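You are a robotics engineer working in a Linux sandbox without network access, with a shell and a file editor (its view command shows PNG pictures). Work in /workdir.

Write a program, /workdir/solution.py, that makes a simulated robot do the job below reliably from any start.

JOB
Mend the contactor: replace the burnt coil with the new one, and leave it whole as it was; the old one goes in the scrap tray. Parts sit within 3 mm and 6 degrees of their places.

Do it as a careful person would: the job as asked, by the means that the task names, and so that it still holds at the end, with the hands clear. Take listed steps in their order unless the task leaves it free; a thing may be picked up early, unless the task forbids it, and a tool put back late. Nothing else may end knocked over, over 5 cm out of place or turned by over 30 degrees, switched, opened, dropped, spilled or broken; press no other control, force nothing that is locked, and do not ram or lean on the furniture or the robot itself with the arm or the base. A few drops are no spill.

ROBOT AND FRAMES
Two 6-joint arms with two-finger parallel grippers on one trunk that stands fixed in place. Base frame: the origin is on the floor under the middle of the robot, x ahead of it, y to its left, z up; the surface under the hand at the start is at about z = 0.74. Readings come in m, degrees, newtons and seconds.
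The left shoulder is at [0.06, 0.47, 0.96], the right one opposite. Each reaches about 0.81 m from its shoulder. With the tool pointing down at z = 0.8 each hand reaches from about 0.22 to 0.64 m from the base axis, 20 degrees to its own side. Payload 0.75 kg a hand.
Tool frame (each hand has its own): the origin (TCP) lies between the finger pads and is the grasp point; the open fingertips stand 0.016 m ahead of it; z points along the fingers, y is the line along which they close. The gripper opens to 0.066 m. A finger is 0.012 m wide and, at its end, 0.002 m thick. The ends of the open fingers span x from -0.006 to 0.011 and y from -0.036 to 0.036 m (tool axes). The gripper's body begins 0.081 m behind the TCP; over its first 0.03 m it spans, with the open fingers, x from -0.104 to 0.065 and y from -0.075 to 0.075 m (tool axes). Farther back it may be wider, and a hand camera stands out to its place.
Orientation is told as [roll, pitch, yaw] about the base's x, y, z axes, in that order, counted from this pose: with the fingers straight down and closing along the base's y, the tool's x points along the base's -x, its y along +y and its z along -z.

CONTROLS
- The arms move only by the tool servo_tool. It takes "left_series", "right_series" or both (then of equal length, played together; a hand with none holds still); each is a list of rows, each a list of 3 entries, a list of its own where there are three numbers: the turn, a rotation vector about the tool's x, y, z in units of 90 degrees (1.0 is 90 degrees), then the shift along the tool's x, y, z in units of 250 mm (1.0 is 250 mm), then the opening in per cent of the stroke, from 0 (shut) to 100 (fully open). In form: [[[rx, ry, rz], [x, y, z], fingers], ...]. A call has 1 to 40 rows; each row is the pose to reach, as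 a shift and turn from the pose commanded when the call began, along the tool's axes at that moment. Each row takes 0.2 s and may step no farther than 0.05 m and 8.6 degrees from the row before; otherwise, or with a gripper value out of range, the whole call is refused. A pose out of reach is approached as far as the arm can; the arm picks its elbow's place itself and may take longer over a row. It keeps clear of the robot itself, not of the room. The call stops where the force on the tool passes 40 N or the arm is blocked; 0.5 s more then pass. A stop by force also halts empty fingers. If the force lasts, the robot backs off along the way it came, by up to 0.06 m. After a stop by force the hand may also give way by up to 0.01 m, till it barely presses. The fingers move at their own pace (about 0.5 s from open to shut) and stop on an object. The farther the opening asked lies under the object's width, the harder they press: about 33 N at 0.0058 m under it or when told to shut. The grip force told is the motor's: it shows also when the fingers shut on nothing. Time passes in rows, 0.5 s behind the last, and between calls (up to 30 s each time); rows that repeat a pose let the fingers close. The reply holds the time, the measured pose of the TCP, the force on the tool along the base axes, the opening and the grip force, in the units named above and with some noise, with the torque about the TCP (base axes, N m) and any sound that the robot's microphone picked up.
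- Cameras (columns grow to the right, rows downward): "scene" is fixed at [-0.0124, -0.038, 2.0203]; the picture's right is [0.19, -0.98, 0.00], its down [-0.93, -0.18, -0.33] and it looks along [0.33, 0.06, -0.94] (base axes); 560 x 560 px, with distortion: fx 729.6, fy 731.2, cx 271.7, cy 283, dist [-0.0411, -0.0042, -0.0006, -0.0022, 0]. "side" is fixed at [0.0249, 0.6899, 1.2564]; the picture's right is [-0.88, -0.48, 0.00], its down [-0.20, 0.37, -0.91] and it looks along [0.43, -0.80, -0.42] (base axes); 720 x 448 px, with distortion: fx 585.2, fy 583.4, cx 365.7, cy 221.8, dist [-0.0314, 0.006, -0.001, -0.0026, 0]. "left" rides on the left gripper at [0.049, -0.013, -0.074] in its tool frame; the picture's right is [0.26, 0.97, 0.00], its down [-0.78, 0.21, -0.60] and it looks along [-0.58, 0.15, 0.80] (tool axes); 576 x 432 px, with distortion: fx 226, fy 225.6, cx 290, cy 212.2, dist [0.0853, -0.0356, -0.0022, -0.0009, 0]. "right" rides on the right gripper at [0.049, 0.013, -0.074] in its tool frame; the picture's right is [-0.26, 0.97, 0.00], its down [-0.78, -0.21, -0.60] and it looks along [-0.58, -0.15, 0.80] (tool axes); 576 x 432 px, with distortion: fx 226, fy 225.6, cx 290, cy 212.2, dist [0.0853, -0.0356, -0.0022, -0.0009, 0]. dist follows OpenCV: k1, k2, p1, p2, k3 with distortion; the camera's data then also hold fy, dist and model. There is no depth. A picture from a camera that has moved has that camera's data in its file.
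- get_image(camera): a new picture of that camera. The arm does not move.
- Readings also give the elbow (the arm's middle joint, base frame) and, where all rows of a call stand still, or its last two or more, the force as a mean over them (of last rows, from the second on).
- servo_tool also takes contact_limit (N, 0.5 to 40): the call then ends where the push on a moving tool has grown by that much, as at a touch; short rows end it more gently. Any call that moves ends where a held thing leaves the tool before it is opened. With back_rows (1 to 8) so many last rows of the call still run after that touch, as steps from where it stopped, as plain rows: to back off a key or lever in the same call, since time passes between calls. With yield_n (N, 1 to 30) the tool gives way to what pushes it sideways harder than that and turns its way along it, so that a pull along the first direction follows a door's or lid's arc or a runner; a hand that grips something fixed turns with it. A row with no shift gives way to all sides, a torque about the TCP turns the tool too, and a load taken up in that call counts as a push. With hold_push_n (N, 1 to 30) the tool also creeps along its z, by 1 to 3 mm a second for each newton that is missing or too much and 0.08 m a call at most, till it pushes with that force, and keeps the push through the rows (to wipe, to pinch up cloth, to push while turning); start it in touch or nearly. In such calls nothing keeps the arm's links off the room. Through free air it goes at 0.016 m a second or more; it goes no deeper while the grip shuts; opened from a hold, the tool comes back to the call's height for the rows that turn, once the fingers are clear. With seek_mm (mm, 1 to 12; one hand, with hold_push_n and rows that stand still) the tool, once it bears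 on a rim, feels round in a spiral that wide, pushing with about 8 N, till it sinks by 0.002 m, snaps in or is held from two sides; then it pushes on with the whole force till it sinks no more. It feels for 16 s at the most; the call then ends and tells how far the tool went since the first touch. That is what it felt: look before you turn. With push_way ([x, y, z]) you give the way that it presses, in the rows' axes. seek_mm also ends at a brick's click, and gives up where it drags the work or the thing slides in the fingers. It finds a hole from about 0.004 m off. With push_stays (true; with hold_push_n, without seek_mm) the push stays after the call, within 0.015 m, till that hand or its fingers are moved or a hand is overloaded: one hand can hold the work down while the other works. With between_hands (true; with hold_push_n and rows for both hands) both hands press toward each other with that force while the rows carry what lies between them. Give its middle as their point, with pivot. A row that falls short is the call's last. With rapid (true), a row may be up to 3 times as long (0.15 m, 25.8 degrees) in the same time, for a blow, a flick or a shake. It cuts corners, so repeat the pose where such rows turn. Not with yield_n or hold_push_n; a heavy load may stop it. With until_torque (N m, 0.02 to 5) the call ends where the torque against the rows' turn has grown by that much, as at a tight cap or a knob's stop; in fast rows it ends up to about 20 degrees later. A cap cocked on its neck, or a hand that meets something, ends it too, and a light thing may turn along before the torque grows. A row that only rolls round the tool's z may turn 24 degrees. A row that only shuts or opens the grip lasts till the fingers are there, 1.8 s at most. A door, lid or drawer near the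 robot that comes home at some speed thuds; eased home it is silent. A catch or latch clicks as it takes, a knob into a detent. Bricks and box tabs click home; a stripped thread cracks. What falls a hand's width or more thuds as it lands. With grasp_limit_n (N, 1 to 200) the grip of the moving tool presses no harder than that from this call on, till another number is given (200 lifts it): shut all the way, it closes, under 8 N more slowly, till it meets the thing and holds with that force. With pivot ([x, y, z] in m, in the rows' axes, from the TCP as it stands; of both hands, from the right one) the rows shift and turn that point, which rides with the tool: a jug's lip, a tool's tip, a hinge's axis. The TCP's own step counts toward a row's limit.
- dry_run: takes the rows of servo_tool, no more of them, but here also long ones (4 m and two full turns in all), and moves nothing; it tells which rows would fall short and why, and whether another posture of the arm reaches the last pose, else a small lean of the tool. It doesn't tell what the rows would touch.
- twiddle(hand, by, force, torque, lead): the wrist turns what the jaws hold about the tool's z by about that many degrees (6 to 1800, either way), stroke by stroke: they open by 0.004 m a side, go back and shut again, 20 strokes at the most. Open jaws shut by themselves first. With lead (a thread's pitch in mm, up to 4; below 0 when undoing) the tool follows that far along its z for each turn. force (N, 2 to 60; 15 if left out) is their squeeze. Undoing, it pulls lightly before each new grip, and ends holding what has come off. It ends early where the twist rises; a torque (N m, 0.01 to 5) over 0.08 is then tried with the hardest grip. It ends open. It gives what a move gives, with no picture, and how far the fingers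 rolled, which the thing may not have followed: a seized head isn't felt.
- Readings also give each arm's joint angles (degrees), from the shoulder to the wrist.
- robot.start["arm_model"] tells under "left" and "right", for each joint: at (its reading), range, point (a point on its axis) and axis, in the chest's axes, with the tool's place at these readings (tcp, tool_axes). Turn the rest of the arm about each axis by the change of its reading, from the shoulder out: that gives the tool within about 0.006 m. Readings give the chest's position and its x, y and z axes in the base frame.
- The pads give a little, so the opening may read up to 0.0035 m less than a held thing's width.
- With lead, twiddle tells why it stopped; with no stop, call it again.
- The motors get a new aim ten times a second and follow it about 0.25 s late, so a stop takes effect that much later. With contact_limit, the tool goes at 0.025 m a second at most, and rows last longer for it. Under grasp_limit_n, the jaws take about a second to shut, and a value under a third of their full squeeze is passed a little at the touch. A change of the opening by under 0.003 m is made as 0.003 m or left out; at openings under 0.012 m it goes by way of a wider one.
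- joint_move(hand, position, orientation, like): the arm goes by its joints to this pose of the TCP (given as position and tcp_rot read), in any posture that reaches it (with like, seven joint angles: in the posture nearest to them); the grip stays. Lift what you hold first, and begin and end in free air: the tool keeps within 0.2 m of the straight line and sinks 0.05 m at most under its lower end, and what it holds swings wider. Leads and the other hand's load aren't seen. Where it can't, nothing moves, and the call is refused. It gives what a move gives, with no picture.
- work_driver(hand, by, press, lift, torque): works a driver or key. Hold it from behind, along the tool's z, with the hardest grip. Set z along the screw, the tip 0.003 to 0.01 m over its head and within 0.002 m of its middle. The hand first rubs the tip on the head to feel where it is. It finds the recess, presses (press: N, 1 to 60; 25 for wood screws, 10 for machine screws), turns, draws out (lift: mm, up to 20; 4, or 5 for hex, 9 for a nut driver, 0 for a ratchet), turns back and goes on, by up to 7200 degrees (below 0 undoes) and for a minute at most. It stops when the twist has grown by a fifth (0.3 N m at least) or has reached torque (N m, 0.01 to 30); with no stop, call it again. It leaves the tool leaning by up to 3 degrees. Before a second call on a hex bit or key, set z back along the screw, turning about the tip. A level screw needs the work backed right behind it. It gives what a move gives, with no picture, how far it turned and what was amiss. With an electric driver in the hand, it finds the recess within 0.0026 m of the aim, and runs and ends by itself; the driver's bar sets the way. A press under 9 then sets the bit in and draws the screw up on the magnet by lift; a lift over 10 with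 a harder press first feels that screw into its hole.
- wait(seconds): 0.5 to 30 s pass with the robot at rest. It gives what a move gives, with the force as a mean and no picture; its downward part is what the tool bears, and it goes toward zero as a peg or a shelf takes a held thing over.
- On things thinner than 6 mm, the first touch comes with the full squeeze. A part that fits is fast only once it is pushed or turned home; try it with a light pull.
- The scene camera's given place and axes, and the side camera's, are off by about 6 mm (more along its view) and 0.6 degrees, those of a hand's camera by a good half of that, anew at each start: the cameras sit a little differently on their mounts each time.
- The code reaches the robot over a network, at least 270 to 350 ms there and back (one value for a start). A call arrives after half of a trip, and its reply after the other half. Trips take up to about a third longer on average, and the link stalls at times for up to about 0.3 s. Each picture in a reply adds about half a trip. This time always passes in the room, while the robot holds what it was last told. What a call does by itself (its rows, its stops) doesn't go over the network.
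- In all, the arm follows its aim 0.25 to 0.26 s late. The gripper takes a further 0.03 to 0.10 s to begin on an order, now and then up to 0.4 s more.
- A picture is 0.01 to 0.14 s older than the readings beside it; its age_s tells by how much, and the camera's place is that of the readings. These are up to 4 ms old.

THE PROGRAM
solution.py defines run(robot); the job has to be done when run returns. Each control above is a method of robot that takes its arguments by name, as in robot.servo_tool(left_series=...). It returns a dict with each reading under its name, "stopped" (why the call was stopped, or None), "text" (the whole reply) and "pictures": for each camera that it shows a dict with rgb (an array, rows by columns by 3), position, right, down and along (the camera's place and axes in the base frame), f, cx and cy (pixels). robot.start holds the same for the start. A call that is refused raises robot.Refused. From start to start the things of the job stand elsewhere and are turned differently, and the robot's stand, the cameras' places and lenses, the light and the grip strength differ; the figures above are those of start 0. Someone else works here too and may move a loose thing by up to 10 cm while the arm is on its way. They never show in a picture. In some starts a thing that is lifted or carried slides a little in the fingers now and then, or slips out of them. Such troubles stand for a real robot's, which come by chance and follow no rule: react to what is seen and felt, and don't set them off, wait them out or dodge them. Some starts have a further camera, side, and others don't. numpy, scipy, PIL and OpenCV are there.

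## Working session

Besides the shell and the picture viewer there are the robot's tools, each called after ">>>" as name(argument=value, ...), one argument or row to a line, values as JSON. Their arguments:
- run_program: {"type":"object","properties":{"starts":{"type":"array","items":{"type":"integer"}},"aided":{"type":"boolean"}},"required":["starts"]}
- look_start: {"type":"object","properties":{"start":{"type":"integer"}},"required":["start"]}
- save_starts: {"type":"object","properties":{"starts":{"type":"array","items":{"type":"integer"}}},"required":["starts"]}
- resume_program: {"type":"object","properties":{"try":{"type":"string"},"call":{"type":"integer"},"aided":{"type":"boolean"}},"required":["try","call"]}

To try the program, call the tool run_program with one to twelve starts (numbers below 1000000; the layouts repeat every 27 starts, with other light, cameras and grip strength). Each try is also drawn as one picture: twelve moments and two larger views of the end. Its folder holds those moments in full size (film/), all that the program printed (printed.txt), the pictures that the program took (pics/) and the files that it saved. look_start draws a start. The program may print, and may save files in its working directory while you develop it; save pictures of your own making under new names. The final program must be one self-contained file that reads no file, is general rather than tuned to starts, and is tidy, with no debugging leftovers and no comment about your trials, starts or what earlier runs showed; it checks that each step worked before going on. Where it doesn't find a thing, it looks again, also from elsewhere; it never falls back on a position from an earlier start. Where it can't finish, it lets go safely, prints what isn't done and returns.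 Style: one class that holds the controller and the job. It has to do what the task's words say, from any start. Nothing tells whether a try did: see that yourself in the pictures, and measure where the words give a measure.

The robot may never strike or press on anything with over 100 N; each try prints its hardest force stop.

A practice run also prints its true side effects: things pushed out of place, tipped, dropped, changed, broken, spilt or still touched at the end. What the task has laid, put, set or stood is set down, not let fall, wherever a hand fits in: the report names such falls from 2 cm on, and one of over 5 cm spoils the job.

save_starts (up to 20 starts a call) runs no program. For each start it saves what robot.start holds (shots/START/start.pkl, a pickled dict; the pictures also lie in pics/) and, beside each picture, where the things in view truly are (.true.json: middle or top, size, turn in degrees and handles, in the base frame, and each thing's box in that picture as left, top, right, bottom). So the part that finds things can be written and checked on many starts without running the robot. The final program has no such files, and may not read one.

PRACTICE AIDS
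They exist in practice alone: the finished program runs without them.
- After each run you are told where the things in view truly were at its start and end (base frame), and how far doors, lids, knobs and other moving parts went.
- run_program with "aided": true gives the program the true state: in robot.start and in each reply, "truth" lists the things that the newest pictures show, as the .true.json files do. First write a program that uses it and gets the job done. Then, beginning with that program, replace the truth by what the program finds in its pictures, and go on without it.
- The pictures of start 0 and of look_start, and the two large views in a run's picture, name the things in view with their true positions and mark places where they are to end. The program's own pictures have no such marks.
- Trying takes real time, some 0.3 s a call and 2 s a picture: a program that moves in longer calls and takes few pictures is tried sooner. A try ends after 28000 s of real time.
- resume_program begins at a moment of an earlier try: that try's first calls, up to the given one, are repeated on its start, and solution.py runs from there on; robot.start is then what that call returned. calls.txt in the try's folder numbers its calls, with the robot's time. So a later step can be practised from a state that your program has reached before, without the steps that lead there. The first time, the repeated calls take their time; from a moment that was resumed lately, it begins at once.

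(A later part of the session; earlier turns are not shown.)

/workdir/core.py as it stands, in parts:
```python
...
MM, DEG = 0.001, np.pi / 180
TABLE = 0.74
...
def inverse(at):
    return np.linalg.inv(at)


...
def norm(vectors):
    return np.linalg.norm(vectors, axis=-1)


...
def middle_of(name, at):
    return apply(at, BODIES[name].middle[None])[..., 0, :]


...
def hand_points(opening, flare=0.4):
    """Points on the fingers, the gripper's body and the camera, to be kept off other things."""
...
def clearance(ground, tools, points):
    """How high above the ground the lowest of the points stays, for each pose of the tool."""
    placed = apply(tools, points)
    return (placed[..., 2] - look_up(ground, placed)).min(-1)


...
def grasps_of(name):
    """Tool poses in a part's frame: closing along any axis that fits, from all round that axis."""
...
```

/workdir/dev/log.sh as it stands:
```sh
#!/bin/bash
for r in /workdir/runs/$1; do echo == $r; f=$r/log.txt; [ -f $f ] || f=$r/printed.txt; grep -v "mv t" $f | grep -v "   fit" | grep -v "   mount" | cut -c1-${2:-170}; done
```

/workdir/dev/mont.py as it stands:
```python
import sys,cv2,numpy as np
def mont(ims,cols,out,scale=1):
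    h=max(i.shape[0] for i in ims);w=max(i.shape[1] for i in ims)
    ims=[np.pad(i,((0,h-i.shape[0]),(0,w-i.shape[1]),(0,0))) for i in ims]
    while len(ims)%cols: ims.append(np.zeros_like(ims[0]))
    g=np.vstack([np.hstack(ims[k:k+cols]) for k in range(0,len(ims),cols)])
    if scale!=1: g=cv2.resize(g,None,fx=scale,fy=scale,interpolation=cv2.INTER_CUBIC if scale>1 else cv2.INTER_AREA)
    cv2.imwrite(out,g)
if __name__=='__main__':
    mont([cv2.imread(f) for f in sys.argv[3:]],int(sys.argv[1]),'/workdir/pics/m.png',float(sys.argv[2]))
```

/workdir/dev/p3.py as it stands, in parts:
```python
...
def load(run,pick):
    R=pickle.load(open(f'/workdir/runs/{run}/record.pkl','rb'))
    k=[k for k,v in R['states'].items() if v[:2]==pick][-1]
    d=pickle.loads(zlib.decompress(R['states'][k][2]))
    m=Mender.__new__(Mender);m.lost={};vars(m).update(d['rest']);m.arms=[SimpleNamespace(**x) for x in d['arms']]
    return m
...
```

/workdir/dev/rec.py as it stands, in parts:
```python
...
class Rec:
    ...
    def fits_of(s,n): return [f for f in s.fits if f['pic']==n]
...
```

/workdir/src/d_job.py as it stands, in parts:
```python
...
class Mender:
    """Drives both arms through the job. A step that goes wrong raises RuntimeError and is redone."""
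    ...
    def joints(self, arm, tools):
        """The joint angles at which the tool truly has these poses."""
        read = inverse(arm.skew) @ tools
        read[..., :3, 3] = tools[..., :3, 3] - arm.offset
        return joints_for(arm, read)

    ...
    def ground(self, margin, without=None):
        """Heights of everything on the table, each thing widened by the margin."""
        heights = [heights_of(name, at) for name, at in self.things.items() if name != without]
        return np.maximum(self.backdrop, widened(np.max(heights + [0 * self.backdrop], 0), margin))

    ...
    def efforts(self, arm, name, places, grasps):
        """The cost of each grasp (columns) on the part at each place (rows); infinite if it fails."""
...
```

>>> run_program(
  starts=[30,37,39,40,41,42,43,44,45,46,47,48],
)

```text
start 30: the program ran to its end; ended at 366 s after 230 calls; force stops 0; side effects: none; picture: runs/020_start30/film.png
truly, at the start (base frame, m): new coil middle [0.299, -0.109, 0.755], turned -146.0 degrees; arc cover middle [0.35, -0.005, 0.809], turned -90.0 degrees; burnt coil middle [0.35, -0.005, 0.767], turned -90.0 degrees; scrap tray top [0.355, -0.22, 0.744], turned -90.0 degrees; scrap tray middle [0.355, -0.22, 0.755], turned -90.0 degrees; leaflet middle [0.572, -0.047, 0.873], turned -79.0 degrees; blue plug middle [0.275, -0.421, 0.746], turned -90.0 degrees; black plug middle [0.315, -0.433, 0.746], turned -90.0 degrees; brown plug middle [0.235, -0.421, 0.746], turned -90.0 degrees; green plug middle [0.195, -0.433, 0.746], turned -90.0 degrees
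truly, at the end (base frame, m): new coil middle [0.351, -0.004, 0.767], turned -90.0 degrees; arc cover middle [0.35, -0.005, 0.809], turned -90.0 degrees; burnt coil middle [0.354, -0.22, 0.759], turned -135.0 degrees; scrap tray top [0.355, -0.22, 0.744], turned -90.0 degrees; black plug middle [0.315, -0.433, 0.746], turned -90.0 degrees; blue plug middle [0.275, -0.421, 0.746], turned -90.0 degrees; brown plug middle [0.235, -0.421, 0.746], turned -90.0 degrees; green plug middle [0.195, -0.433, 0.746], turned -90.0 degrees; grey plug middle [0.155, -0.445, 0.746], turned -90.0 degrees; scrap tray middle [0.355, -0.22, 0.755], turned -90.0 degrees; wiring chart middle [0.649, -0.52, 0.873], turned -90.0 degrees
  t=356 call 226 HEARD snap STOP None F=[-0.7, 3.3, 22.5] w=0.0
END t 365.8 calls 230 pics 43 cpu 58

start 37: the program ran to its end; ended at 371 s after 233 calls; force stops 0; side effects: none; picture: runs/020_start37/film.png
truly, at the start (base frame, m): new coil middle [0.329, 0.025, 0.755], turned 70.0 degrees; arc cover middle [0.5, 0.145, 0.809], turned -90.0 degrees; burnt coil middle [0.5, 0.145, 0.767], turned -90.0 degrees; scrap tray top [0.487, 0.009, 0.744], turned -84.0 degrees; scrap tray middle [0.487, 0.009, 0.755], turned -84.0 degrees; green plug middle [0.345, -0.283, 0.746], turned -90.0 degrees; brown plug middle [0.385, -0.271, 0.746], turned -90.0 degrees; grey plug middle [0.305, -0.295, 0.746], turned -90.0 degrees; blue plug middle [0.425, -0.271, 0.746], turned -90.0 degrees; black plug middle [0.465, -0.283, 0.746], turned -90.0 degrees
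truly, at the end (base frame, m): new coil middle [0.5, 0.145, 0.767], turned -90.0 degrees; arc cover middle [0.5, 0.145, 0.809], turned -90.0 degrees; burnt coil middle [0.489, 0.004, 0.759], turned -40.0 degrees; scrap tray top [0.487, 0.009, 0.744], turned -84.0 degrees; grey plug middle [0.305, -0.295, 0.746], turned -90.0 degrees; green plug middle [0.345, -0.283, 0.746], turned -90.0 degrees; brown plug middle [0.385, -0.271, 0.746], turned -90.0 degrees; blue plug middle [0.425, -0.271, 0.746], turned -90.0 degrees; black plug middle [0.465, -0.283, 0.746], turned -90.0 degrees
  t=362 call 229 HEARD snap STOP None F=[-8.7, 4.8, 23.9] w=0.0
END t 370.8 calls 233 pics 44 cpu 57

start 39: the program ran to its end; ended at 377 s after 231 calls; force stops 0; side effects: none; picture: runs/020_start39/film.png
truly, at the start (base frame, m): new coil middle [0.332, -0.021, 0.755], turned 150.0 degrees; arc cover middle [0.45, 0.195, 0.809], turned -90.0 degrees; burnt coil middle [0.45, 0.195, 0.767], turned -90.0 degrees; scrap tray top [0.325, 0.156, 0.744], turned 11.0 degrees; scrap tray middle [0.325, 0.156, 0.755], turned 11.0 degrees; brown plug middle [0.335, -0.221, 0.746], turned -90.0 degrees; blue plug middle [0.375, -0.221, 0.746], turned -90.0 degrees; green plug middle [0.295, -0.233, 0.746], turned -90.0 degrees; black plug middle [0.415, -0.233, 0.746], turned -90.0 degrees; grey plug middle [0.255, -0.245, 0.746], turned -90.0 degrees; leaflet middle [0.632, 0.168, 0.873], turned -85.0 degrees
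truly, at the end (base frame, m): new coil middle [0.451, 0.194, 0.767], turned -90.0 degrees; arc cover middle [0.45, 0.195, 0.809], turned -90.0 degrees; burnt coil middle [0.324, 0.156, 0.759], turned -50.0 degrees; scrap tray top [0.325, 0.156, 0.744], turned 11.0 degrees; grey plug middle [0.255, -0.245, 0.746], turned -90.0 degrees; green plug middle [0.295, -0.233, 0.746], turned -90.0 degrees; brown plug middle [0.335, -0.221, 0.746], turned -90.0 degrees; black plug middle [0.415, -0.233, 0.746], turned -90.0 degrees; blue plug middle [0.375, -0.221, 0.746], turned -90.0 degrees; scrap tray middle [0.325, 0.156, 0.755], turned 11.0 degrees; leaflet middle [0.632, 0.168, 0.873], turned -85.0 degrees
  t=365 call 227 HEARD snap STOP None F=[5.2, -1.0, 24.2] w=0.0
END t 376.4 calls 231 pics 44 cpu 53

start 40: the program ran to its end; ended at 442 s after 262 calls; force stops 0; side effects: none; picture: runs/020_start40/film.png
truly, at the start (base frame, m): new coil middle [0.414, 0.008, 0.755], turned 75.0 degrees; arc cover middle [0.55, 0.195, 0.809], turned -90.0 degrees; burnt coil middle [0.55, 0.195, 0.767], turned -90.0 degrees; scrap tray top [0.542, 0.047, 0.744], turned 68.0 degrees; green plug middle [0.395, -0.233, 0.746], turned -90.0 degrees; brown plug middle [0.435, -0.221, 0.746], turned -90.0 degrees; grey plug middle [0.355, -0.245, 0.746], turned -90.0 degrees; scrap tray middle [0.542, 0.047, 0.755], turned 68.0 degrees; blue plug middle [0.475, -0.221, 0.746], turned -90.0 degrees; black plug middle [0.515, -0.233, 0.746], turned -90.0 degrees
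truly, at the end (base frame, m): new coil middle [0.551, 0.195, 0.767], turned -90.0 degrees; arc cover middle [0.55, 0.195, 0.809], turned -90.0 degrees; burnt coil middle [0.541, 0.047, 0.759], turned -36.0 degrees; scrap tray top [0.542, 0.047, 0.744], turned 68.0 degrees; grey plug middle [0.355, -0.245, 0.746], turned -90.0 degrees; green plug middle [0.395, -0.233, 0.746], turned -90.0 degrees; brown plug middle [0.435, -0.221, 0.746], turned -90.0 degrees; blue plug middle [0.475, -0.221, 0.746], turned -90.0 degrees; black plug middle [0.515, -0.233, 0.746], turned -90.0 degrees
Trouble: the new coil is not where it was expected.
  t=433 call 258 HEARD snap STOP None F=[-3.1, 4.1, 24.0] w=0.0
END t 441.6 calls 262 pics 50 cpu 93

start 41: the program ran to its end; ended at 419 s after 265 calls; force stops 0; side effects: none; picture: runs/020_start41/film.png
truly, at the start (base frame, m): new coil middle [0.324, -0.018, 0.755], turned 28.0 degrees; arc cover middle [0.45, 0.145, 0.809], turned -90.0 degrees; burnt coil middle [0.45, 0.145, 0.767], turned -90.0 degrees; scrap tray top [0.455, -0.07, 0.744], turned -90.0 degrees; scrap tray middle [0.455, -0.07, 0.755], turned -90.0 degrees; brown plug middle [0.335, -0.271, 0.746], turned -90.0 degrees; blue plug middle [0.375, -0.271, 0.746], turned -90.0 degrees; green plug middle [0.295, -0.283, 0.746], turned -90.0 degrees; black plug middle [0.415, -0.283, 0.746], turned -90.0 degrees; grey plug middle [0.255, -0.295, 0.746], turned -90.0 degrees; leaflet middle [0.684, 0.131, 0.873], turned -95.0 degrees
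truly, at the end (base frame, m): new coil middle [0.451, 0.144, 0.767], turned -90.0 degrees; arc cover middle [0.45, 0.145, 0.809], turned -90.0 degrees; burnt coil middle [0.454, -0.07, 0.759], turned 135.0 degrees; scrap tray top [0.455, -0.07, 0.744], turned -90.0 degrees; grey plug middle [0.255, -0.295, 0.746], turned -90.0 degrees; green plug middle [0.295, -0.283, 0.746], turned -90.0 degrees; brown plug middle [0.335, -0.271, 0.746], turned -90.0 degrees; blue plug middle [0.375, -0.271, 0.746], turned -90.0 degrees; black plug middle [0.415, -0.283, 0.746], turned -90.0 degrees
  t=410 call 261 HEARD snap STOP None F=[-6.5, 7.3, 23.4] w=0.0
END t 419.2 calls 265 pics 47 cpu 60

start 42: the program ran to its end; ended at 499 s after 318 calls; force stops 1, the hardest at 40 N; side effects: none; picture: runs/020_start42/film.png
truly, at the start (base frame, m): new coil middle [0.357, -0.118, 0.755], turned 119.0 degrees; arc cover middle [0.45, 0.045, 0.809], turned -90.0 degrees; burnt coil middle [0.45, 0.045, 0.767], turned -90.0 degrees; scrap tray top [0.331, 0.011, 0.744], turned 87.0 degrees; scrap tray middle [0.331, 0.011, 0.755], turned 87.0 degrees; blue plug middle [0.375, -0.371, 0.746], turned -90.0 degrees; brown plug middle [0.335, -0.371, 0.746], turned -90.0 degrees; black plug middle [0.415, -0.383, 0.746], turned -90.0 degrees; green plug middle [0.295, -0.383, 0.746], turned -90.0 degrees; grey plug middle [0.255, -0.395, 0.746], turned -90.0 degrees
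truly, at the end (base frame, m): new coil middle [0.451, 0.044, 0.767], turned -90.0 degrees; arc cover middle [0.45, 0.045, 0.809], turned -90.0 degrees; burnt coil middle [0.33, 0.013, 0.759], turned -63.0 degrees; scrap tray top [0.331, 0.011, 0.744], turned 87.0 degrees; green plug middle [0.295, -0.383, 0.746], turned -90.0 degrees; grey plug middle [0.255, -0.395, 0.746], turned -90.0 degrees; brown plug middle [0.335, -0.371, 0.746], turned -90.0 degrees; blue plug middle [0.375, -0.371, 0.746], turned -90.0 degrees; black plug middle [0.415, -0.383, 0.746], turned -90.0 degrees
Trouble: stopped in row 12 (left hand): the force on the tool passed its limit at 40 N (th
Trouble: the carrier left the fingers.
  t=490 call 314 HEARD snap STOP None F=[-4.9, 6.2, 19.9] w=0.0
END t 498.8 calls 318 pics 61 cpu 80

start 43: the program ran to its end; ended at 512 s after 225 calls; force stops 0; side effects: none; picture: runs/020_start43/film.png
truly, at the start (base frame, m): new coil middle [0.314, -0.221, 0.755], turned 91.0 degrees; arc cover middle [0.4, 0.045, 0.809], turned -90.0 degrees; burnt coil middle [0.4, 0.045, 0.767], turned -90.0 degrees; scrap tray top [0.373, -0.114, 0.744], turned -84.0 degrees; scrap tray middle [0.373, -0.114, 0.755], turned -84.0 degrees; blue plug middle [0.325, -0.371, 0.746], turned -90.0 degrees; brown plug middle [0.285, -0.371, 0.746], turned -90.0 degrees; black plug middle [0.365, -0.383, 0.746], turned -90.0 degrees; green plug middle [0.245, -0.383, 0.746], turned -90.0 degrees; grey plug middle [0.205, -0.395, 0.746], turned -90.0 degrees; leaflet middle [0.672, 0.016, 0.873], turned -89.0 degrees
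truly, at the end (base frame, m): new coil middle [0.4, 0.045, 0.767], turned -90.0 degrees; iron armature middle [0.532, 0.139, 0.75], turned -118.0 degrees; contact carrier middle [0.415, 0.215, 0.75], turned -88.0 degrees; arc cover middle [0.295, 0.217, 0.757], turned -88.0 degrees; burnt coil middle [0.369, -0.112, 0.759], turned -174.0 degrees; scrap tray top [0.373, -0.114, 0.744], turned -84.0 degrees; black plug middle [0.365, -0.383, 0.746], turned -90.0 degrees; blue plug middle [0.325, -0.371, 0.746], turned -90.0 degrees; brown plug middle [0.285, -0.371, 0.746], turned -90.0 degrees; green plug middle [0.245, -0.383, 0.746], turned -90.0 degrees; grey plug middle [0.205, -0.395, 0.746], turned -90.0 degrees; wiring chart middle [0.699, -0.47, 0.873], turned -90.0 degrees; scrap tray middle [0.373, -0.114, 0.755], turned -84.0 degrees
Trouble: the armature can't be taken as it lies.
Trouble: the armature can't be taken as it lies.
Trouble: the armature can't be taken as it lies.
Trouble: the armature can't be taken as it lies.
Trouble: the armature can't be taken as it lies.
Not done: armature to seat, carrier to seat, cover to seat
END t 512.1 calls 225 pics 45 cpu 134

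start 44: the program ran to its end; ended at 373 s after 242 calls; force stops 0; side effects: none; picture: runs/020_start44/film.png
truly, at the start (base frame, m): new coil middle [0.333, 0.179, 0.755], turned -134.0 degrees; arc cover middle [0.45, 0.195, 0.809], turned -90.0 degrees; burnt coil middle [0.45, 0.195, 0.767], turned -90.0 degrees; scrap tray top [0.343, -0.031, 0.744], turned 131.0 degrees; scrap tray middle [0.343, -0.031, 0.755], turned 131.0 degrees; brown plug middle [0.335, -0.221, 0.746], turned -90.0 degrees; green plug middle [0.295, -0.233, 0.746], turned -90.0 degrees; blue plug middle [0.375, -0.221, 0.746], turned -90.0 degrees; grey plug middle [0.255, -0.245, 0.746], turned -90.0 degrees; black plug middle [0.415, -0.233, 0.746], turned -90.0 degrees; leaflet middle [0.65, 0.141, 0.873], turned -80.0 degrees
truly, at the end (base frame, m): new coil middle [0.451, 0.195, 0.767], turned -90.0 degrees; arc cover middle [0.45, 0.195, 0.809], turned -90.0 degrees; burnt coil middle [0.346, -0.033, 0.759], turned -64.0 degrees; scrap tray top [0.343, -0.031, 0.744], turned 131.0 degrees; grey plug middle [0.255, -0.245, 0.746], turned -90.0 degrees; green plug middle [0.295, -0.233, 0.746], turned -90.0 degrees; brown plug middle [0.335, -0.221, 0.746], turned -90.0 degrees; black plug middle [0.415, -0.233, 0.746], turned -90.0 degrees; blue plug middle [0.375, -0.221, 0.746], turned -90.0 degrees
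  t=365 call 238 HEARD snap STOP None F=[0.7, -0.3, 23.6] w=0.0
END t 373.2 calls 242 pics 46 cpu 61

start 45: the program ran to its end; ended at 415 s after 260 calls; force stops 0; side effects: none; picture: runs/020_start45/film.png
truly, at the start (base frame, m): new coil middle [0.321, 0.001, 0.755], turned -28.0 degrees; arc cover middle [0.5, 0.145, 0.809], turned -90.0 degrees; burnt coil middle [0.5, 0.145, 0.767], turned -90.0 degrees; scrap tray top [0.505, -0.07, 0.744], turned -90.0 degrees; scrap tray middle [0.505, -0.07, 0.755], turned -90.0 degrees; brown plug middle [0.385, -0.271, 0.746], turned -90.0 degrees; blue plug middle [0.425, -0.271, 0.746], turned -90.0 degrees; green plug middle [0.345, -0.283, 0.746], turned -90.0 degrees; grey plug middle [0.305, -0.295, 0.746], turned -90.0 degrees; black plug middle [0.465, -0.283, 0.746], turned -90.0 degrees; leaflet middle [0.737, 0.201, 0.873], turned -87.0 degrees
truly, at the end (base frame, m): new coil middle [0.501, 0.144, 0.767], turned -90.0 degrees; arc cover middle [0.5, 0.145, 0.809], turned -90.0 degrees; burnt coil middle [0.504, -0.07, 0.759], turned -45.0 degrees; scrap tray top [0.505, -0.07, 0.744], turned -90.0 degrees; grey plug middle [0.305, -0.295, 0.746], turned -90.0 degrees; green plug middle [0.345, -0.283, 0.746], turned -90.0 degrees; brown plug middle [0.385, -0.271, 0.746], turned -90.0 degrees; blue plug middle [0.425, -0.271, 0.746], turned -90.0 degrees; black plug middle [0.465, -0.283, 0.746], turned -90.0 degrees
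  t=406 call 256 HEARD snap STOP None F=[-18.5, 14.7, 24.1] w=0.0
END t 415.2 calls 260 pics 49 cpu 62

start 46: the program ran to its end; ended at 430 s after 262 calls; force stops 0; side effects: none; picture: runs/020_start46/film.png
truly, at the start (base frame, m): new coil middle [0.475, 0.024, 0.755], turned -57.0 degrees; arc cover middle [0.35, 0.045, 0.809], turned -90.0 degrees; burnt coil middle [0.35, 0.045, 0.767], turned -90.0 degrees; scrap tray top [0.357, -0.1, 0.744], turned 73.0 degrees; scrap tray middle [0.357, -0.1, 0.755], turned 73.0 degrees; blue plug middle [0.275, -0.371, 0.746], turned -90.0 degrees; brown plug middle [0.235, -0.371, 0.746], turned -90.0 degrees
truly, at the end (base frame, m): new coil middle [0.35, 0.044, 0.767], turned -90.0 degrees; arc cover middle [0.35, 0.045, 0.809], turned -90.0 degrees; burnt coil middle [0.358, -0.097, 0.759], turned -122.0 degrees; scrap tray top [0.357, -0.1, 0.744], turned 73.0 degrees; black plug middle [0.315, -0.383, 0.746], turned -90.0 degrees; blue plug middle [0.275, -0.371, 0.746], turned -90.0 degrees; brown plug middle [0.235, -0.371, 0.746], turned -90.0 degrees; green plug middle [0.195, -0.383, 0.746], turned -90.0 degrees; grey plug middle [0.155, -0.395, 0.746], turned -90.0 degrees; wiring chart middle [0.649, -0.47, 0.873], turned -90.0 degrees; scrap tray middle [0.357, -0.1, 0.755], turned 73.0 degrees
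Trouble: the carrier is not where it was expected.
  t=421 call 258 HEARD snap STOP None F=[5.8, -5.1, 27.6] w=0.0
END t 429.9 calls 262 pics 49 cpu 72

start 47: the program ran to its end; ended at 455 s after 286 calls; force stops 0; side effects: none; picture: runs/020_start47/film.png
truly, at the start (base frame, m): new coil middle [0.286, -0.177, 0.755], turned 87.0 degrees; arc cover middle [0.45, 0.045, 0.809], turned -90.0 degrees; burnt coil middle [0.45, 0.045, 0.767], turned -90.0 degrees; scrap tray top [0.455, -0.17, 0.744], turned -90.0 degrees; scrap tray middle [0.455, -0.17, 0.755], turned -90.0 degrees; brown plug middle [0.335, -0.371, 0.746], turned -90.0 degrees; blue plug middle [0.375, -0.371, 0.746], turned -90.0 degrees; green plug middle [0.295, -0.383, 0.746], turned -90.0 degrees; black plug middle [0.415, -0.383, 0.746], turned -90.0 degrees; grey plug middle [0.255, -0.395, 0.746], turned -90.0 degrees
truly, at the end (base frame, m): new coil middle [0.451, 0.045, 0.767], turned -90.0 degrees; arc cover middle [0.45, 0.045, 0.809], turned -90.0 degrees; burnt coil middle [0.455, -0.17, 0.759], turned -60.0 degrees; scrap tray top [0.455, -0.17, 0.744], turned -90.0 degrees; green plug middle [0.295, -0.383, 0.746], turned -90.0 degrees; brown plug middle [0.335, -0.371, 0.746], turned -90.0 degrees; grey plug middle [0.255, -0.395, 0.746], turned -90.0 degrees; blue plug middle [0.375, -0.371, 0.746], turned -90.0 degrees; black plug middle [0.415, -0.383, 0.746], turned -90.0 degrees; scrap tray middle [0.455, -0.17, 0.755], turned -90.0 degrees; wiring chart middle [0.749, -0.47, 0.873], turned -90.0 degrees
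  t=446 call 282 HEARD snap STOP None F=[-4.6, 5.6, 18.9] w=0.0
END t 455.0 calls 286 pics 54 cpu 74

start 48: the program ran to its end; ended at 449 s after 277 calls; force stops 0; side effects: none; picture: runs/020_start48/film.png
truly, at the start (base frame, m): new coil middle [0.34, -0.053, 0.755], turned 102.0 degrees; arc cover middle [0.45, 0.045, 0.809], turned -90.0 degrees; burnt coil middle [0.45, 0.045, 0.767], turned -90.0 degrees; scrap tray top [0.455, -0.17, 0.744], turned -90.0 degrees; scrap tray middle [0.455, -0.17, 0.755], turned -90.0 degrees; blue plug middle [0.375, -0.371, 0.746], turned -90.0 degrees; brown plug middle [0.335, -0.371, 0.746], turned -90.0 degrees; black plug middle [0.415, -0.383, 0.746], turned -90.0 degrees; green plug middle [0.295, -0.383, 0.746], turned -90.0 degrees; grey plug middle [0.255, -0.395, 0.746], turned -90.0 degrees; leaflet middle [0.652, 0.026, 0.873], turned -93.0 degrees
truly, at the end (base frame, m): new coil middle [0.451, 0.044, 0.767], turned -90.0 degrees; arc cover middle [0.45, 0.045, 0.809], turned -90.0 degrees; burnt coil middle [0.456, -0.167, 0.759], turned -135.0 degrees; scrap tray top [0.455, -0.17, 0.744], turned -90.0 degrees; green plug middle [0.295, -0.383, 0.746], turned -90.0 degrees; brown plug middle [0.335, -0.371, 0.746], turned -90.0 degrees; blue plug middle [0.375, -0.371, 0.746], turned -90.0 degrees; grey plug middle [0.255, -0.395, 0.746], turned -90.0 degrees; black plug middle [0.415, -0.383, 0.746], turned -90.0 degrees; scrap tray middle [0.455, -0.17, 0.755], turned -90.0 degrees; wiring chart middle [0.749, -0.47, 0.873], turned -90.0 degrees
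  t=440 call 273 HEARD snap STOP None F=[-6.6, 8.1, 22.6] w=0.0
END t 448.8 calls 277 pics 51 cpu 72
```

```bash
cd /workdir && dev/log.sh 020_start43 210 | grep -E "PLAN|Trouble|SEARCH" | head -16; n=$(grep -n "HEARD None STOP stopped in row 12" runs/020_start42/log.txt | head -1 | cut -d: -f1); sed -n "$((n-4)),$((n+8))p" runs/020_start42/log.txt | cut -c1-230
```

```text
  t=9 p0 SEARCH base 0.69/441 [387.36  47.6 ] up=[0. 0. 1.]; 0.27/404 [218.68 348.17] up=[0. 0. 1.]; 0.25/395 [610.61 171.43] up=[0. 0. 1.];
  t=9 p0 SEARCH tray 0.68/252 [ 357.96 -109.9 ] up=[0. 0. 1.]; 0.26/199 [ 414.51 -169.89] up=[0. 0. 1.]; 0.20/256 [ 326.09 -171.11] up=[0. 0. 1.];
  t=9 p0 SEARCH new coil 0.89/141 [ 301.49 -217.57] up=[0. 0. 1.]; 0.90/141 [ 301.61 -217.65] up=[0. 0. 1.]; 0.89/141 [ 301.44 -217.73] up=[0. 0. 1.];
t=9 call 3 p1 PLAN cover->aside left via=aside up=[0. 0. 1.]>[0. 0. 1.] from [387.41  68.68 822.15] lean 5 span 0.508 roll 42 to [280.04 241.08 770.15] lean 5 span 0.305 roll 53
t=56 call 29 p5 PLAN carrier->aside left via=aside up=[0. 0. 1.]>[0. 0. 1.] from [387.37  48.26 817.16] lean 10 span 0.510 roll 46 to [400.   220.66 764.16] lean 10 span 0.402 roll 69
t=92 call 54 p9 PLAN armature->aside left via=aside up=[0. 0. 1.]>[0. 0. 1.] from [387.37  48.26 810.26] lean 10 span 0.509 roll 45 to [500.   200.66 764.16] lean 10 span 0.499 roll 70
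Trouble: the armature left the fingers.
  t=122 p11 SEARCH armature 0.72/76 [518.18 140.19] up=[0. 0. 1.]; 0.34/77 [ 587.87 -169.44] up=[0. 0. 1.]; 0.31/77 [563.44 211.54] up=[0. 0. 1.];
  t=128 p12 SEARCH armature 0.93/173 [520.31 141.61] up=[-1.  0.  0.]; 0.93/173 [520.29 141.61] up=[-1.  0.  0.]; 0.76/116 [574.77 216.67] up=[ 0. -1.  0.];
t=128 call 73 p13 PLAN burnt coil->tray right via=tray up=[0. 0. 1.]>[0. 0. 1.] from [387.35  40.76 780.84] lean 30 span 0.525 roll -59 to [ 351.16 -110.58  772.84] lean 30 span 0.399 roll 100
t=185 call 101 p17 PLAN new coil->seat right via=seat up=[0. 0. 1.]>[0. 0. 1.] from [ 301.37 -210.74  768.84] lean 30 span 0.432 roll 155 to [387.35  40.76 780.84] lean 30 span 0.525 roll -59
Trouble: the armature can't be taken as it lies.
  t=279 p23 SEARCH armature 0.74/76 [518.16 140.19] up=[0. 0. 1.]; 0.35/79 [ 578.28 -187.89] up=[0. 0. 1.]; 0.33/77 [563.4 212.6] up=[0. 0. 1.];
  t=284 p24 SEARCH armature 0.94/173 [520.67 142.07] up=[-1.  0.  0.]; 0.93/173 [520.68 142.03] up=[-1.  0.  0.]; 0.84/103 [575.65 216.88] up=[ 0. -1.  0.];
Trouble: the armature can't be taken as it lies.
  t=302 p25 SEARCH armature 0.76/76 [518.13 140.3 ] up=[0. 0. 1.]; 0.33/74 [581.08 210.5 ] up=[0. 0. 1.]; 0.34/79 [ 577.42 -187.95] up=[0. 0. 1.];
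     mv t=296 sink n=12 z=75.1 e=[-0.76  0.81  4.3 ] want=[-0.09  0.41  0.18 -0.03 -0.91  0.16] miss=[ 0.04 -0.43 -0.12  0.14  0.85  0.04] F=[-25.0, 23.4, 10.4]
     mv t=297 nudge n=1 z=75.1 e=[ 0.93 -0.06  2.69] want=[ 0.    0.28  0.   -0.2   0.    0.  ] miss=[ 0.07 -0.23 -0.09 -0.01  0.12  0.1 ] F=[-9.3, 8.6, 10.4]
     mv t=298 nudge n=1 z=75.0 e=[ 0.66 -0.08  7.49] want=[ 0.    0.81  0.   -0.3  -0.48  0.  ] miss=[ 0.02 -0.78 -0.01  0.2   0.46  0.1 ] F=[-21.5, 20.6, 14.2]
  t=298 descend touch=True e=[ 1.   -0.19 15.2 ] F=[-21.5, 20.6, 14.2]
  t=301 call 183 HEARD None STOP stopped in row 12 (left hand): the force on the tool passed its limit at 40 N (the readings are from after the stop); the commanded pose is now the measured one F=[4.2, -1.6, 3.1] w=19.5
     mv t=301 sink n=12 z=75.2 e=[-1.28  1.21  4.7 ] want=[-0.11  0.49  0.    0.18 -0.88 -0.25] miss=[ 0.05 -0.84  0.68 -0.17  0.09  0.35] F=[4.2, -1.6, 3.1]
Trouble: stopped in row 12 (left hand): the force on the tool passed its limit at 40 N (the readings are from after the stop); the commanded pose is now the measured one.
     mv t=304 glide n=4 z=95.7 e=[-2.1  2.4 -9.5] want=[-0.   -2.65 -1.19  0.99  3.62 -1.62] miss=[ 0.    0.63  0.6   0.01 -0.4   0.12] F=[-2.5, 2.6, -11.0]
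     mv t=307 travel n=11 z=35.8 e=[-0.01  0.19  0.35] want=[ 17.85   4.31   4.77   0.26 -12.92  -9.29] miss=[-0.03 -0.05 -0.01  0.24  0.06 -0.21] F=[22.9, -10.5, -8.3]
   fit p35 ['armature'] s=0.71 n=139 u=0.4 d=[ 0.03 -0.02  0.  ] r=[ 0.01  0.01 -0.01]
   fit p35 ['armature'] s=0.89 n=140 u=0.6 d=[ 0.31 -0.36 -0.36] r=[0.31 0.09 0.01]
   fit p35 ['armature'] s=0.89 n=140 u=0.3 d=[ 0.32 -0.36 -0.39] r=[0.4  0.02 0.02]
     mv t=309 nudge n=1 z=32.2 e=[0.39 0.55 0.15] want=[ 0.    0.41  0.   -0.2  -0.32  0.25] miss=[ 0.11 -0.13  0.34 -0.4  -0.46  0.35] F=[5.0, -2.6, 3.8]
```

```bash
cd /workdir && cat > dev/p4.py <<'EOF'
exec(open('/workdir/dev/p3.py').read().split("if __name__")[0])
R=pickle.load(open(f'/workdir/runs/020_start43/record.pkl','rb'))
ks=[k for k,v in R['states'].items() if v[0]=='recover'];d=pickle.loads(zlib.decompress(R['states'][ks[-1]][2]))
m=Mender.__new__(Mender);vars(m).update(d['rest']);m.arms=[SimpleNamespace(**x) for x in d['arms']]
at=m.lost['armature'];print(at);m.things['armature']=at
g=grasps_of('armature');g=g[np.minimum((at@g)[:,2,2],g[:,2,2])<-.5]
for arm in m.arms:
    c=m.efforts(arm,'armature',at[None],g)[0];t=at@g
    span=norm(t[:,:3,3]-arm.offset-.2*t[:,:3,2]-arm.shoulder);k=np.argsort(span)[:3]
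    print(arm.side,np.isfinite(c).sum(),span[k],np.arccos(-t[k,2,2])/DEG)
    k=np.flatnonzero((span<.57)&(t[:,2,2]<-.55)&(abs(t[:,2,1])<.4))
    for i in k[::4]: print(round(span[i],3),round(np.arcsin(t[i,2,0])/-DEG),(m.joints(arm,t[i])/DEG).round(),c[i],clearance(m.ground(0,'armature'),t[i],hand_points(.031,0)))
im=np.clip((m.ground(0)-TABLE)*2500,0,255).astype(np.uint8);im=cv2.merge([im,np.maximum(im,m.mat*np.uint8(70)),im])
cv2.imwrite('/workdir/pics/m.png',cv2.resize(im.T[1].T[80:600,50:400].T[::-1,::-1],None,fx=1.6,fy=1.6))
EOF
python3 dev/p4.py; ls runs/020_start43/pics | grep scene | tail -1
```

```text
[[ 0.    0.49 -0.87  0.53]
 [-0.    0.87  0.49  0.14]
 [ 1.    0.    0.    0.75]
 [ 0.    0.    0.    1.  ]]
left 0 [0.42 0.42 0.42] [90. 90. 90.]
right 0 [0.59 0.6  0.6 ] [60. 60. 55.]
254_scene.png
```

```bash
cd /workdir && n=$(grep -n "HEARD None STOP stopped in row 12" runs/020_start42/log.txt | head -1 | cut -d: -f1); sed -n "$((n-42)),$((n-4))p" runs/020_start42/log.txt | grep -v "mv t" | cut -c1-150;  grep -E "entered|sunk|SEATED" runs/020_start42/log.txt; echo; for r in runs/018_* runs/020_*; do echo -n "${r#runs/}: "; awk '/PLAN/{n=$5} /entered/{c=0} / sink n=12/{c++} /sunk/{printf "%s:%d%s ", substr(n,1,3), c, ($3=="True"?"":"F")}' $r/log.txt; echo; done
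```

```text
  t=266 descend touch=False e=[-0.37 -0.08 -0.76] F=[-7.8, 3.1, 5.2]
  t=268 grip 19.5 F=[-7.4, 3.7, 4.4] skew=[ 0.07  0.49 -0.21] off=[11.72  9.67  3.71]
   fit p30 ['armature'] s=0.23 n=133 u=0.4 d=[ 0.03  0.02 -0.01] r=[-0.01 -0.   -0.01]
   fit p30 ['armature'] s=0.82 n=140 u=1.5 d=[0.8  0.48 0.74] r=[-0.69 -0.09  0.27]
   fit p30 ['armature'] s=0.81 n=140 u=1.1 d=[0.85 0.35 0.67] r=[-0.98 -0.14  0.31]
   fit p31 ['armature'] s=0.75 n=140 u=0.3 d=[0.03 0.02 0.  ] r=[ 0. -0. -0.]
   fit p31 ['armature'] s=0.84 n=140 u=0.8 d=[-0.03  0.5   0.55] r=[ 0.38 -0.01  0.28]
   fit p31 ['armature'] s=0.83 n=140 u=0.5 d=[-0.06  0.71  0.79] r=[ 0.78 -0.03  0.34]
   fit p31 ['base', 'new coil'] s=0.82 n=711 u=0.7 d=[ 0.35 -0.16 -0.29] r=[0.08 0.22 0.16]
   fit p32 ['armature'] s=0.59 n=130 u=0.3 d=[ 0.01  0.02 -0.  ] r=[-0. -0.  0.]
   fit p32 ['armature'] s=0.74 n=164 u=0.9 d=[0.1 0.5 0.7] r=[ 0.54  0.09 -0.1 ]
   fit p32 ['armature'] s=0.84 n=130 u=0.6 d=[-0.16  1.36  1.83] r=[1.94 0.08 0.18]
  t=276 p32 grip moved [ 0.93 -0.16 -2.28] [ 0.03  1.94 -0.19]
   fit p32 ['base', 'new coil'] s=0.85 n=694 u=1.0 d=[-1.23  0.53 -0.12] r=[ 0.08  0.25 -0.19]
   fit p33 ['armature'] s=0.75 n=127 u=0.2 d=[-0.01 -0.   -0.  ] r=[-0.    0.    0.01]
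   fit p33 ['armature'] s=0.74 n=127 u=0.1 d=[-0.02 -0.04 -0.06] r=[-0.04  0.01  0.01]
   fit p33 ['armature'] s=0.76 n=151 u=0.7 d=[0.26 1.26 1.71] r=[ 1.59  0.13 -0.26]
   fit p33 ['base', 'new coil'] s=0.83 n=657 u=0.8 d=[ 1.04 -0.25  0.25] r=[ 0.02 -0.23  0.17]
   fit p34 ['armature'] s=0.74 n=129 u=0.1 d=[-0.01 -0.   -0.  ] r=[-0.    0.    0.01]
   fit p34 ['armature'] s=0.78 n=157 u=1.4 d=[0.24 0.51 0.93] r=[ 0.9   0.01 -0.29]
   fit p34 ['armature'] s=0.84 n=153 u=0.6 d=[0.16 1.   1.33] r=[ 1.37 -0.07 -0.3 ]
   fit p34 ['base', 'new coil'] s=0.84 n=662 u=0.3 d=[ 0.2  -0.34 -0.06] r=[-0.08 -0.06  0.02]
  t=288 p34 entered [-0.64  0.88  9.67] [ 1.22  1.16 -0.23]
  t=293 descend touch=True e=[ 1.1  -0.09 15.5 ] F=[-15.5, 16.1, 15.9]
  t=240 p26 entered [-1.26  0.12 32.31] [ 1.06  1.91 -0.83]
  t=250 sunk True [-0.33 -0.27  0.73] [ 0.06  0.34 -0.53]
  t=256 SEATED? new coil [ 0.51 -0.39  0.2 ] [-0.01  0.01 -0.1 ]
  t=288 p34 entered [-0.64  0.88  9.67] [ 1.22  1.16 -0.23]
  t=353 p42 entered [ 0.58 -0.69 10.48] [ 0.18 -0.11  0.25]
  t=360 sunk True [ 0.24 -0.6   0.47] [ 0.4   0.21 -0.15]
  t=365 SEATED? armature [ 0.83 -1.    0.02] [ 0.01  0.01 -0.09]
  t=430 p53 entered [ 0.67 -0.98  6.15] [ 0.4   0.17 -0.04]
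  t=434 sunk True [ 0.95 -1.92  0.36] [ 0.29  0.23 -0.03]
  t=439 SEATED? carrier [ 0.76 -0.91  0.19] [-0.01  0.01 -0.02]
  t=468 p59 entered [-0.27  0.28  2.  ] [ 0.08 -0.01  0.11]
  t=470 sunk True [ 0.49 -0.25  1.7 ] [-0.17 -0.13  0.12]
  t=475 SEATED? cover [ 0.41 -0.61  0.86] [ 0.01 -0.01  0.1 ]

018_start27: PLA:1 PLA:0 PLA:1 PLA:1 
018_start28: PLA:1 PLA:0 PLA:1 PLA:1 
018_start29: PLA:0 PLA:1 PLA:1 PLA:1 
018_start30: PLA:2 PLA:1 
018_start31: PLA:0 PLA:0 PLA:1 PLA:0 
018_start32: PLA:1 PLA:0 PLA:0 PLA:1 
018_start33: PLA:2 PLA:0 PLA:0 PLA:0 
018_start34: PLA:0 PLA:0 PLA:1 PLA:0 
018_start35: PLA:0 PLA:0 PLA:1 PLA:4 
018_start36: PLA:0 PLA:0 PLA:1 PLA:1 
018_start37: PLA:1 PLA:0 PLA:1 PLA:0 
018_start38: PLA:4F PLA:0 PLA:0 PLA:1 PLA:1 
020_start30: PLA:1 PLA:2 PLA:1 PLA:0 
020_start37: PLA:1 PLA:0 PLA:0 PLA:1 
020_start39: PLA:0 PLA:1 PLA:1 PLA:1 
020_start40: PLA:1 PLA:0 PLA:0 PLA:0 
020_start41: PLA:1 PLA:0 PLA:1 PLA:0 
020_start42: PLA:1 PLA:1 PLA:0 PLA:0 
020_start43: PLA:4 
020_start44: PLA:0 PLA:1 PLA:0 PLA:1 
020_start45: PLA:1 PLA:0 PLA:1 PLA:1 
020_start46: PLA:0 PLA:1 PLA:0 PLA:1 
020_start47: PLA:0 PLA:2 PLA:0 PLA:1 
020_start48: PLA:0 PLA:1 PLA:0 PLA:1 
```

View /workdir/runs/020_start43/pics/254_scene.png

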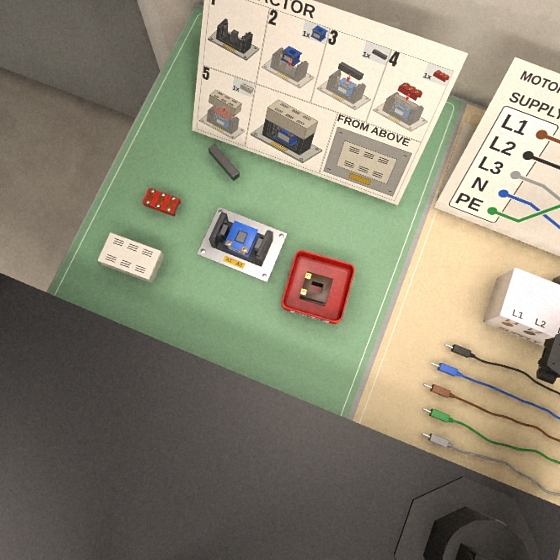

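```bash
cd /workdir && cat > dev/g1.py <<'EOF'
exec(open('/workdir/dev/rec.py').read())
import zlib,collections
out=collections.defaultdict(list)
for d in sorted(glob.glob('/workdir/runs/018_*')+glob.glob('/workdir/runs/020_*')):
    R=Rec(d.split('/')[-1]); ks=sorted(R.states)
    for k in ks:
        if R.states[k][0]!='insert': continue
        s=pickle.loads(zlib.decompress(R.states[k][2])); arm=[a for a in s['arms'] if a['holds']][0]; name=arm['holds']
        p=int(np.searchsorted(R.calls,k)); fs=[f for f in R.fits_of(p) if f['found']]; f=max(fs,key=lambda f:f['found']['score'])
        tool=f['camera']@inverse(arm['mount'])
        def dev(g): a=g[:3,:3]@np.round(g[1,:3]); c=np.cross(a,[0,1,0])/DEG; return [c[0],c[2],middle_of(name,g)[1]*1000]
        out[name].append(dev(arm['grip'])+dev(inverse(tool)@f['found']['poses'][name]))
for n,o in out.items(): o=np.array(o); print(n,len(o),'mean',o.mean(0),'sd',o.std(0))
EOF
python3 dev/g1.py
```

```text
new coil 25 mean [-0.05 -0.03 -0.32 -0.04 -0.06  0.07] sd [0.41 0.23 0.66 0.53 0.21 0.11]
armature 24 mean [-0.01 -0.    0.24  0.13 -0.09  0.45] sd [0.51 0.24 1.53 0.61 0.33 0.42]
carrier 23 mean [ 0.04 -0.06 -0.03  0.09 -0.11  0.1 ] sd [0.53 0.2  0.62 0.56 0.2  0.15]
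cover 22 mean [ 0.32 -0.03 -0.35  0.47 -0.24  0.02] sd [0.42 0.2  0.49 0.42 0.3  0.11]
```

```bash
cd /workdir; ls; ls src dev runs | head -100; wc -l src/*.py
```

```text
__pycache__
core.py
dev
pics
runs
shots
solution.py
src
src_v009
src_v012
src_v016
src_v017
start0
dev:
ba.py
base.pkl
base.py
build.sh
bundle.py
chaos.py
ctl0.py
ed.py
emb.py
f1.py
f2.py
fit0.py
fixed.txt
full.py
g1.py
geo.py
hook.py
k1.py
k2.py
k3.py
k4.py
k5.py
k6.py
k7.py
log.sh
m1.py
m2.py
m3.py
m4.py
m5.py
m6.py
m7.py
mont.py
p1.py
p2.py
p3.py
p4.py
poses006.pkl
q1.py
q2.py
q3.py
rec.py
replay.py
resume.py
s1.py
sh.py
snaps.py
t1.py
t10.py
t11.py
t13.py
t14.py
t2.py
t3.py
t4.py
t5.py
t6.py
t7.py
t8.py
t9.py
v1.py
v2.py
v3.py
v4.py
zoom.py

runs:
003_start4
004_start4
005_start4
006_start4
007_start4
008_start4
009_start0
009_start4
010_start4
011_start0
011_start4
012_start1
012_start2
012_start3
012_start5
013_start3
014_start3
015_start10
015_start11
015_start13
015_start22
015_start6
015_start7
015_start8
015_start9
016_start12
016_start14
016_start15
016_start16
016_start17
016_start18
016_start19
  174 src/a_geometry.py
  259 src/b_vision.py
  157 src/c_hand.py
  688 src/d_job.py
 1278 total
```

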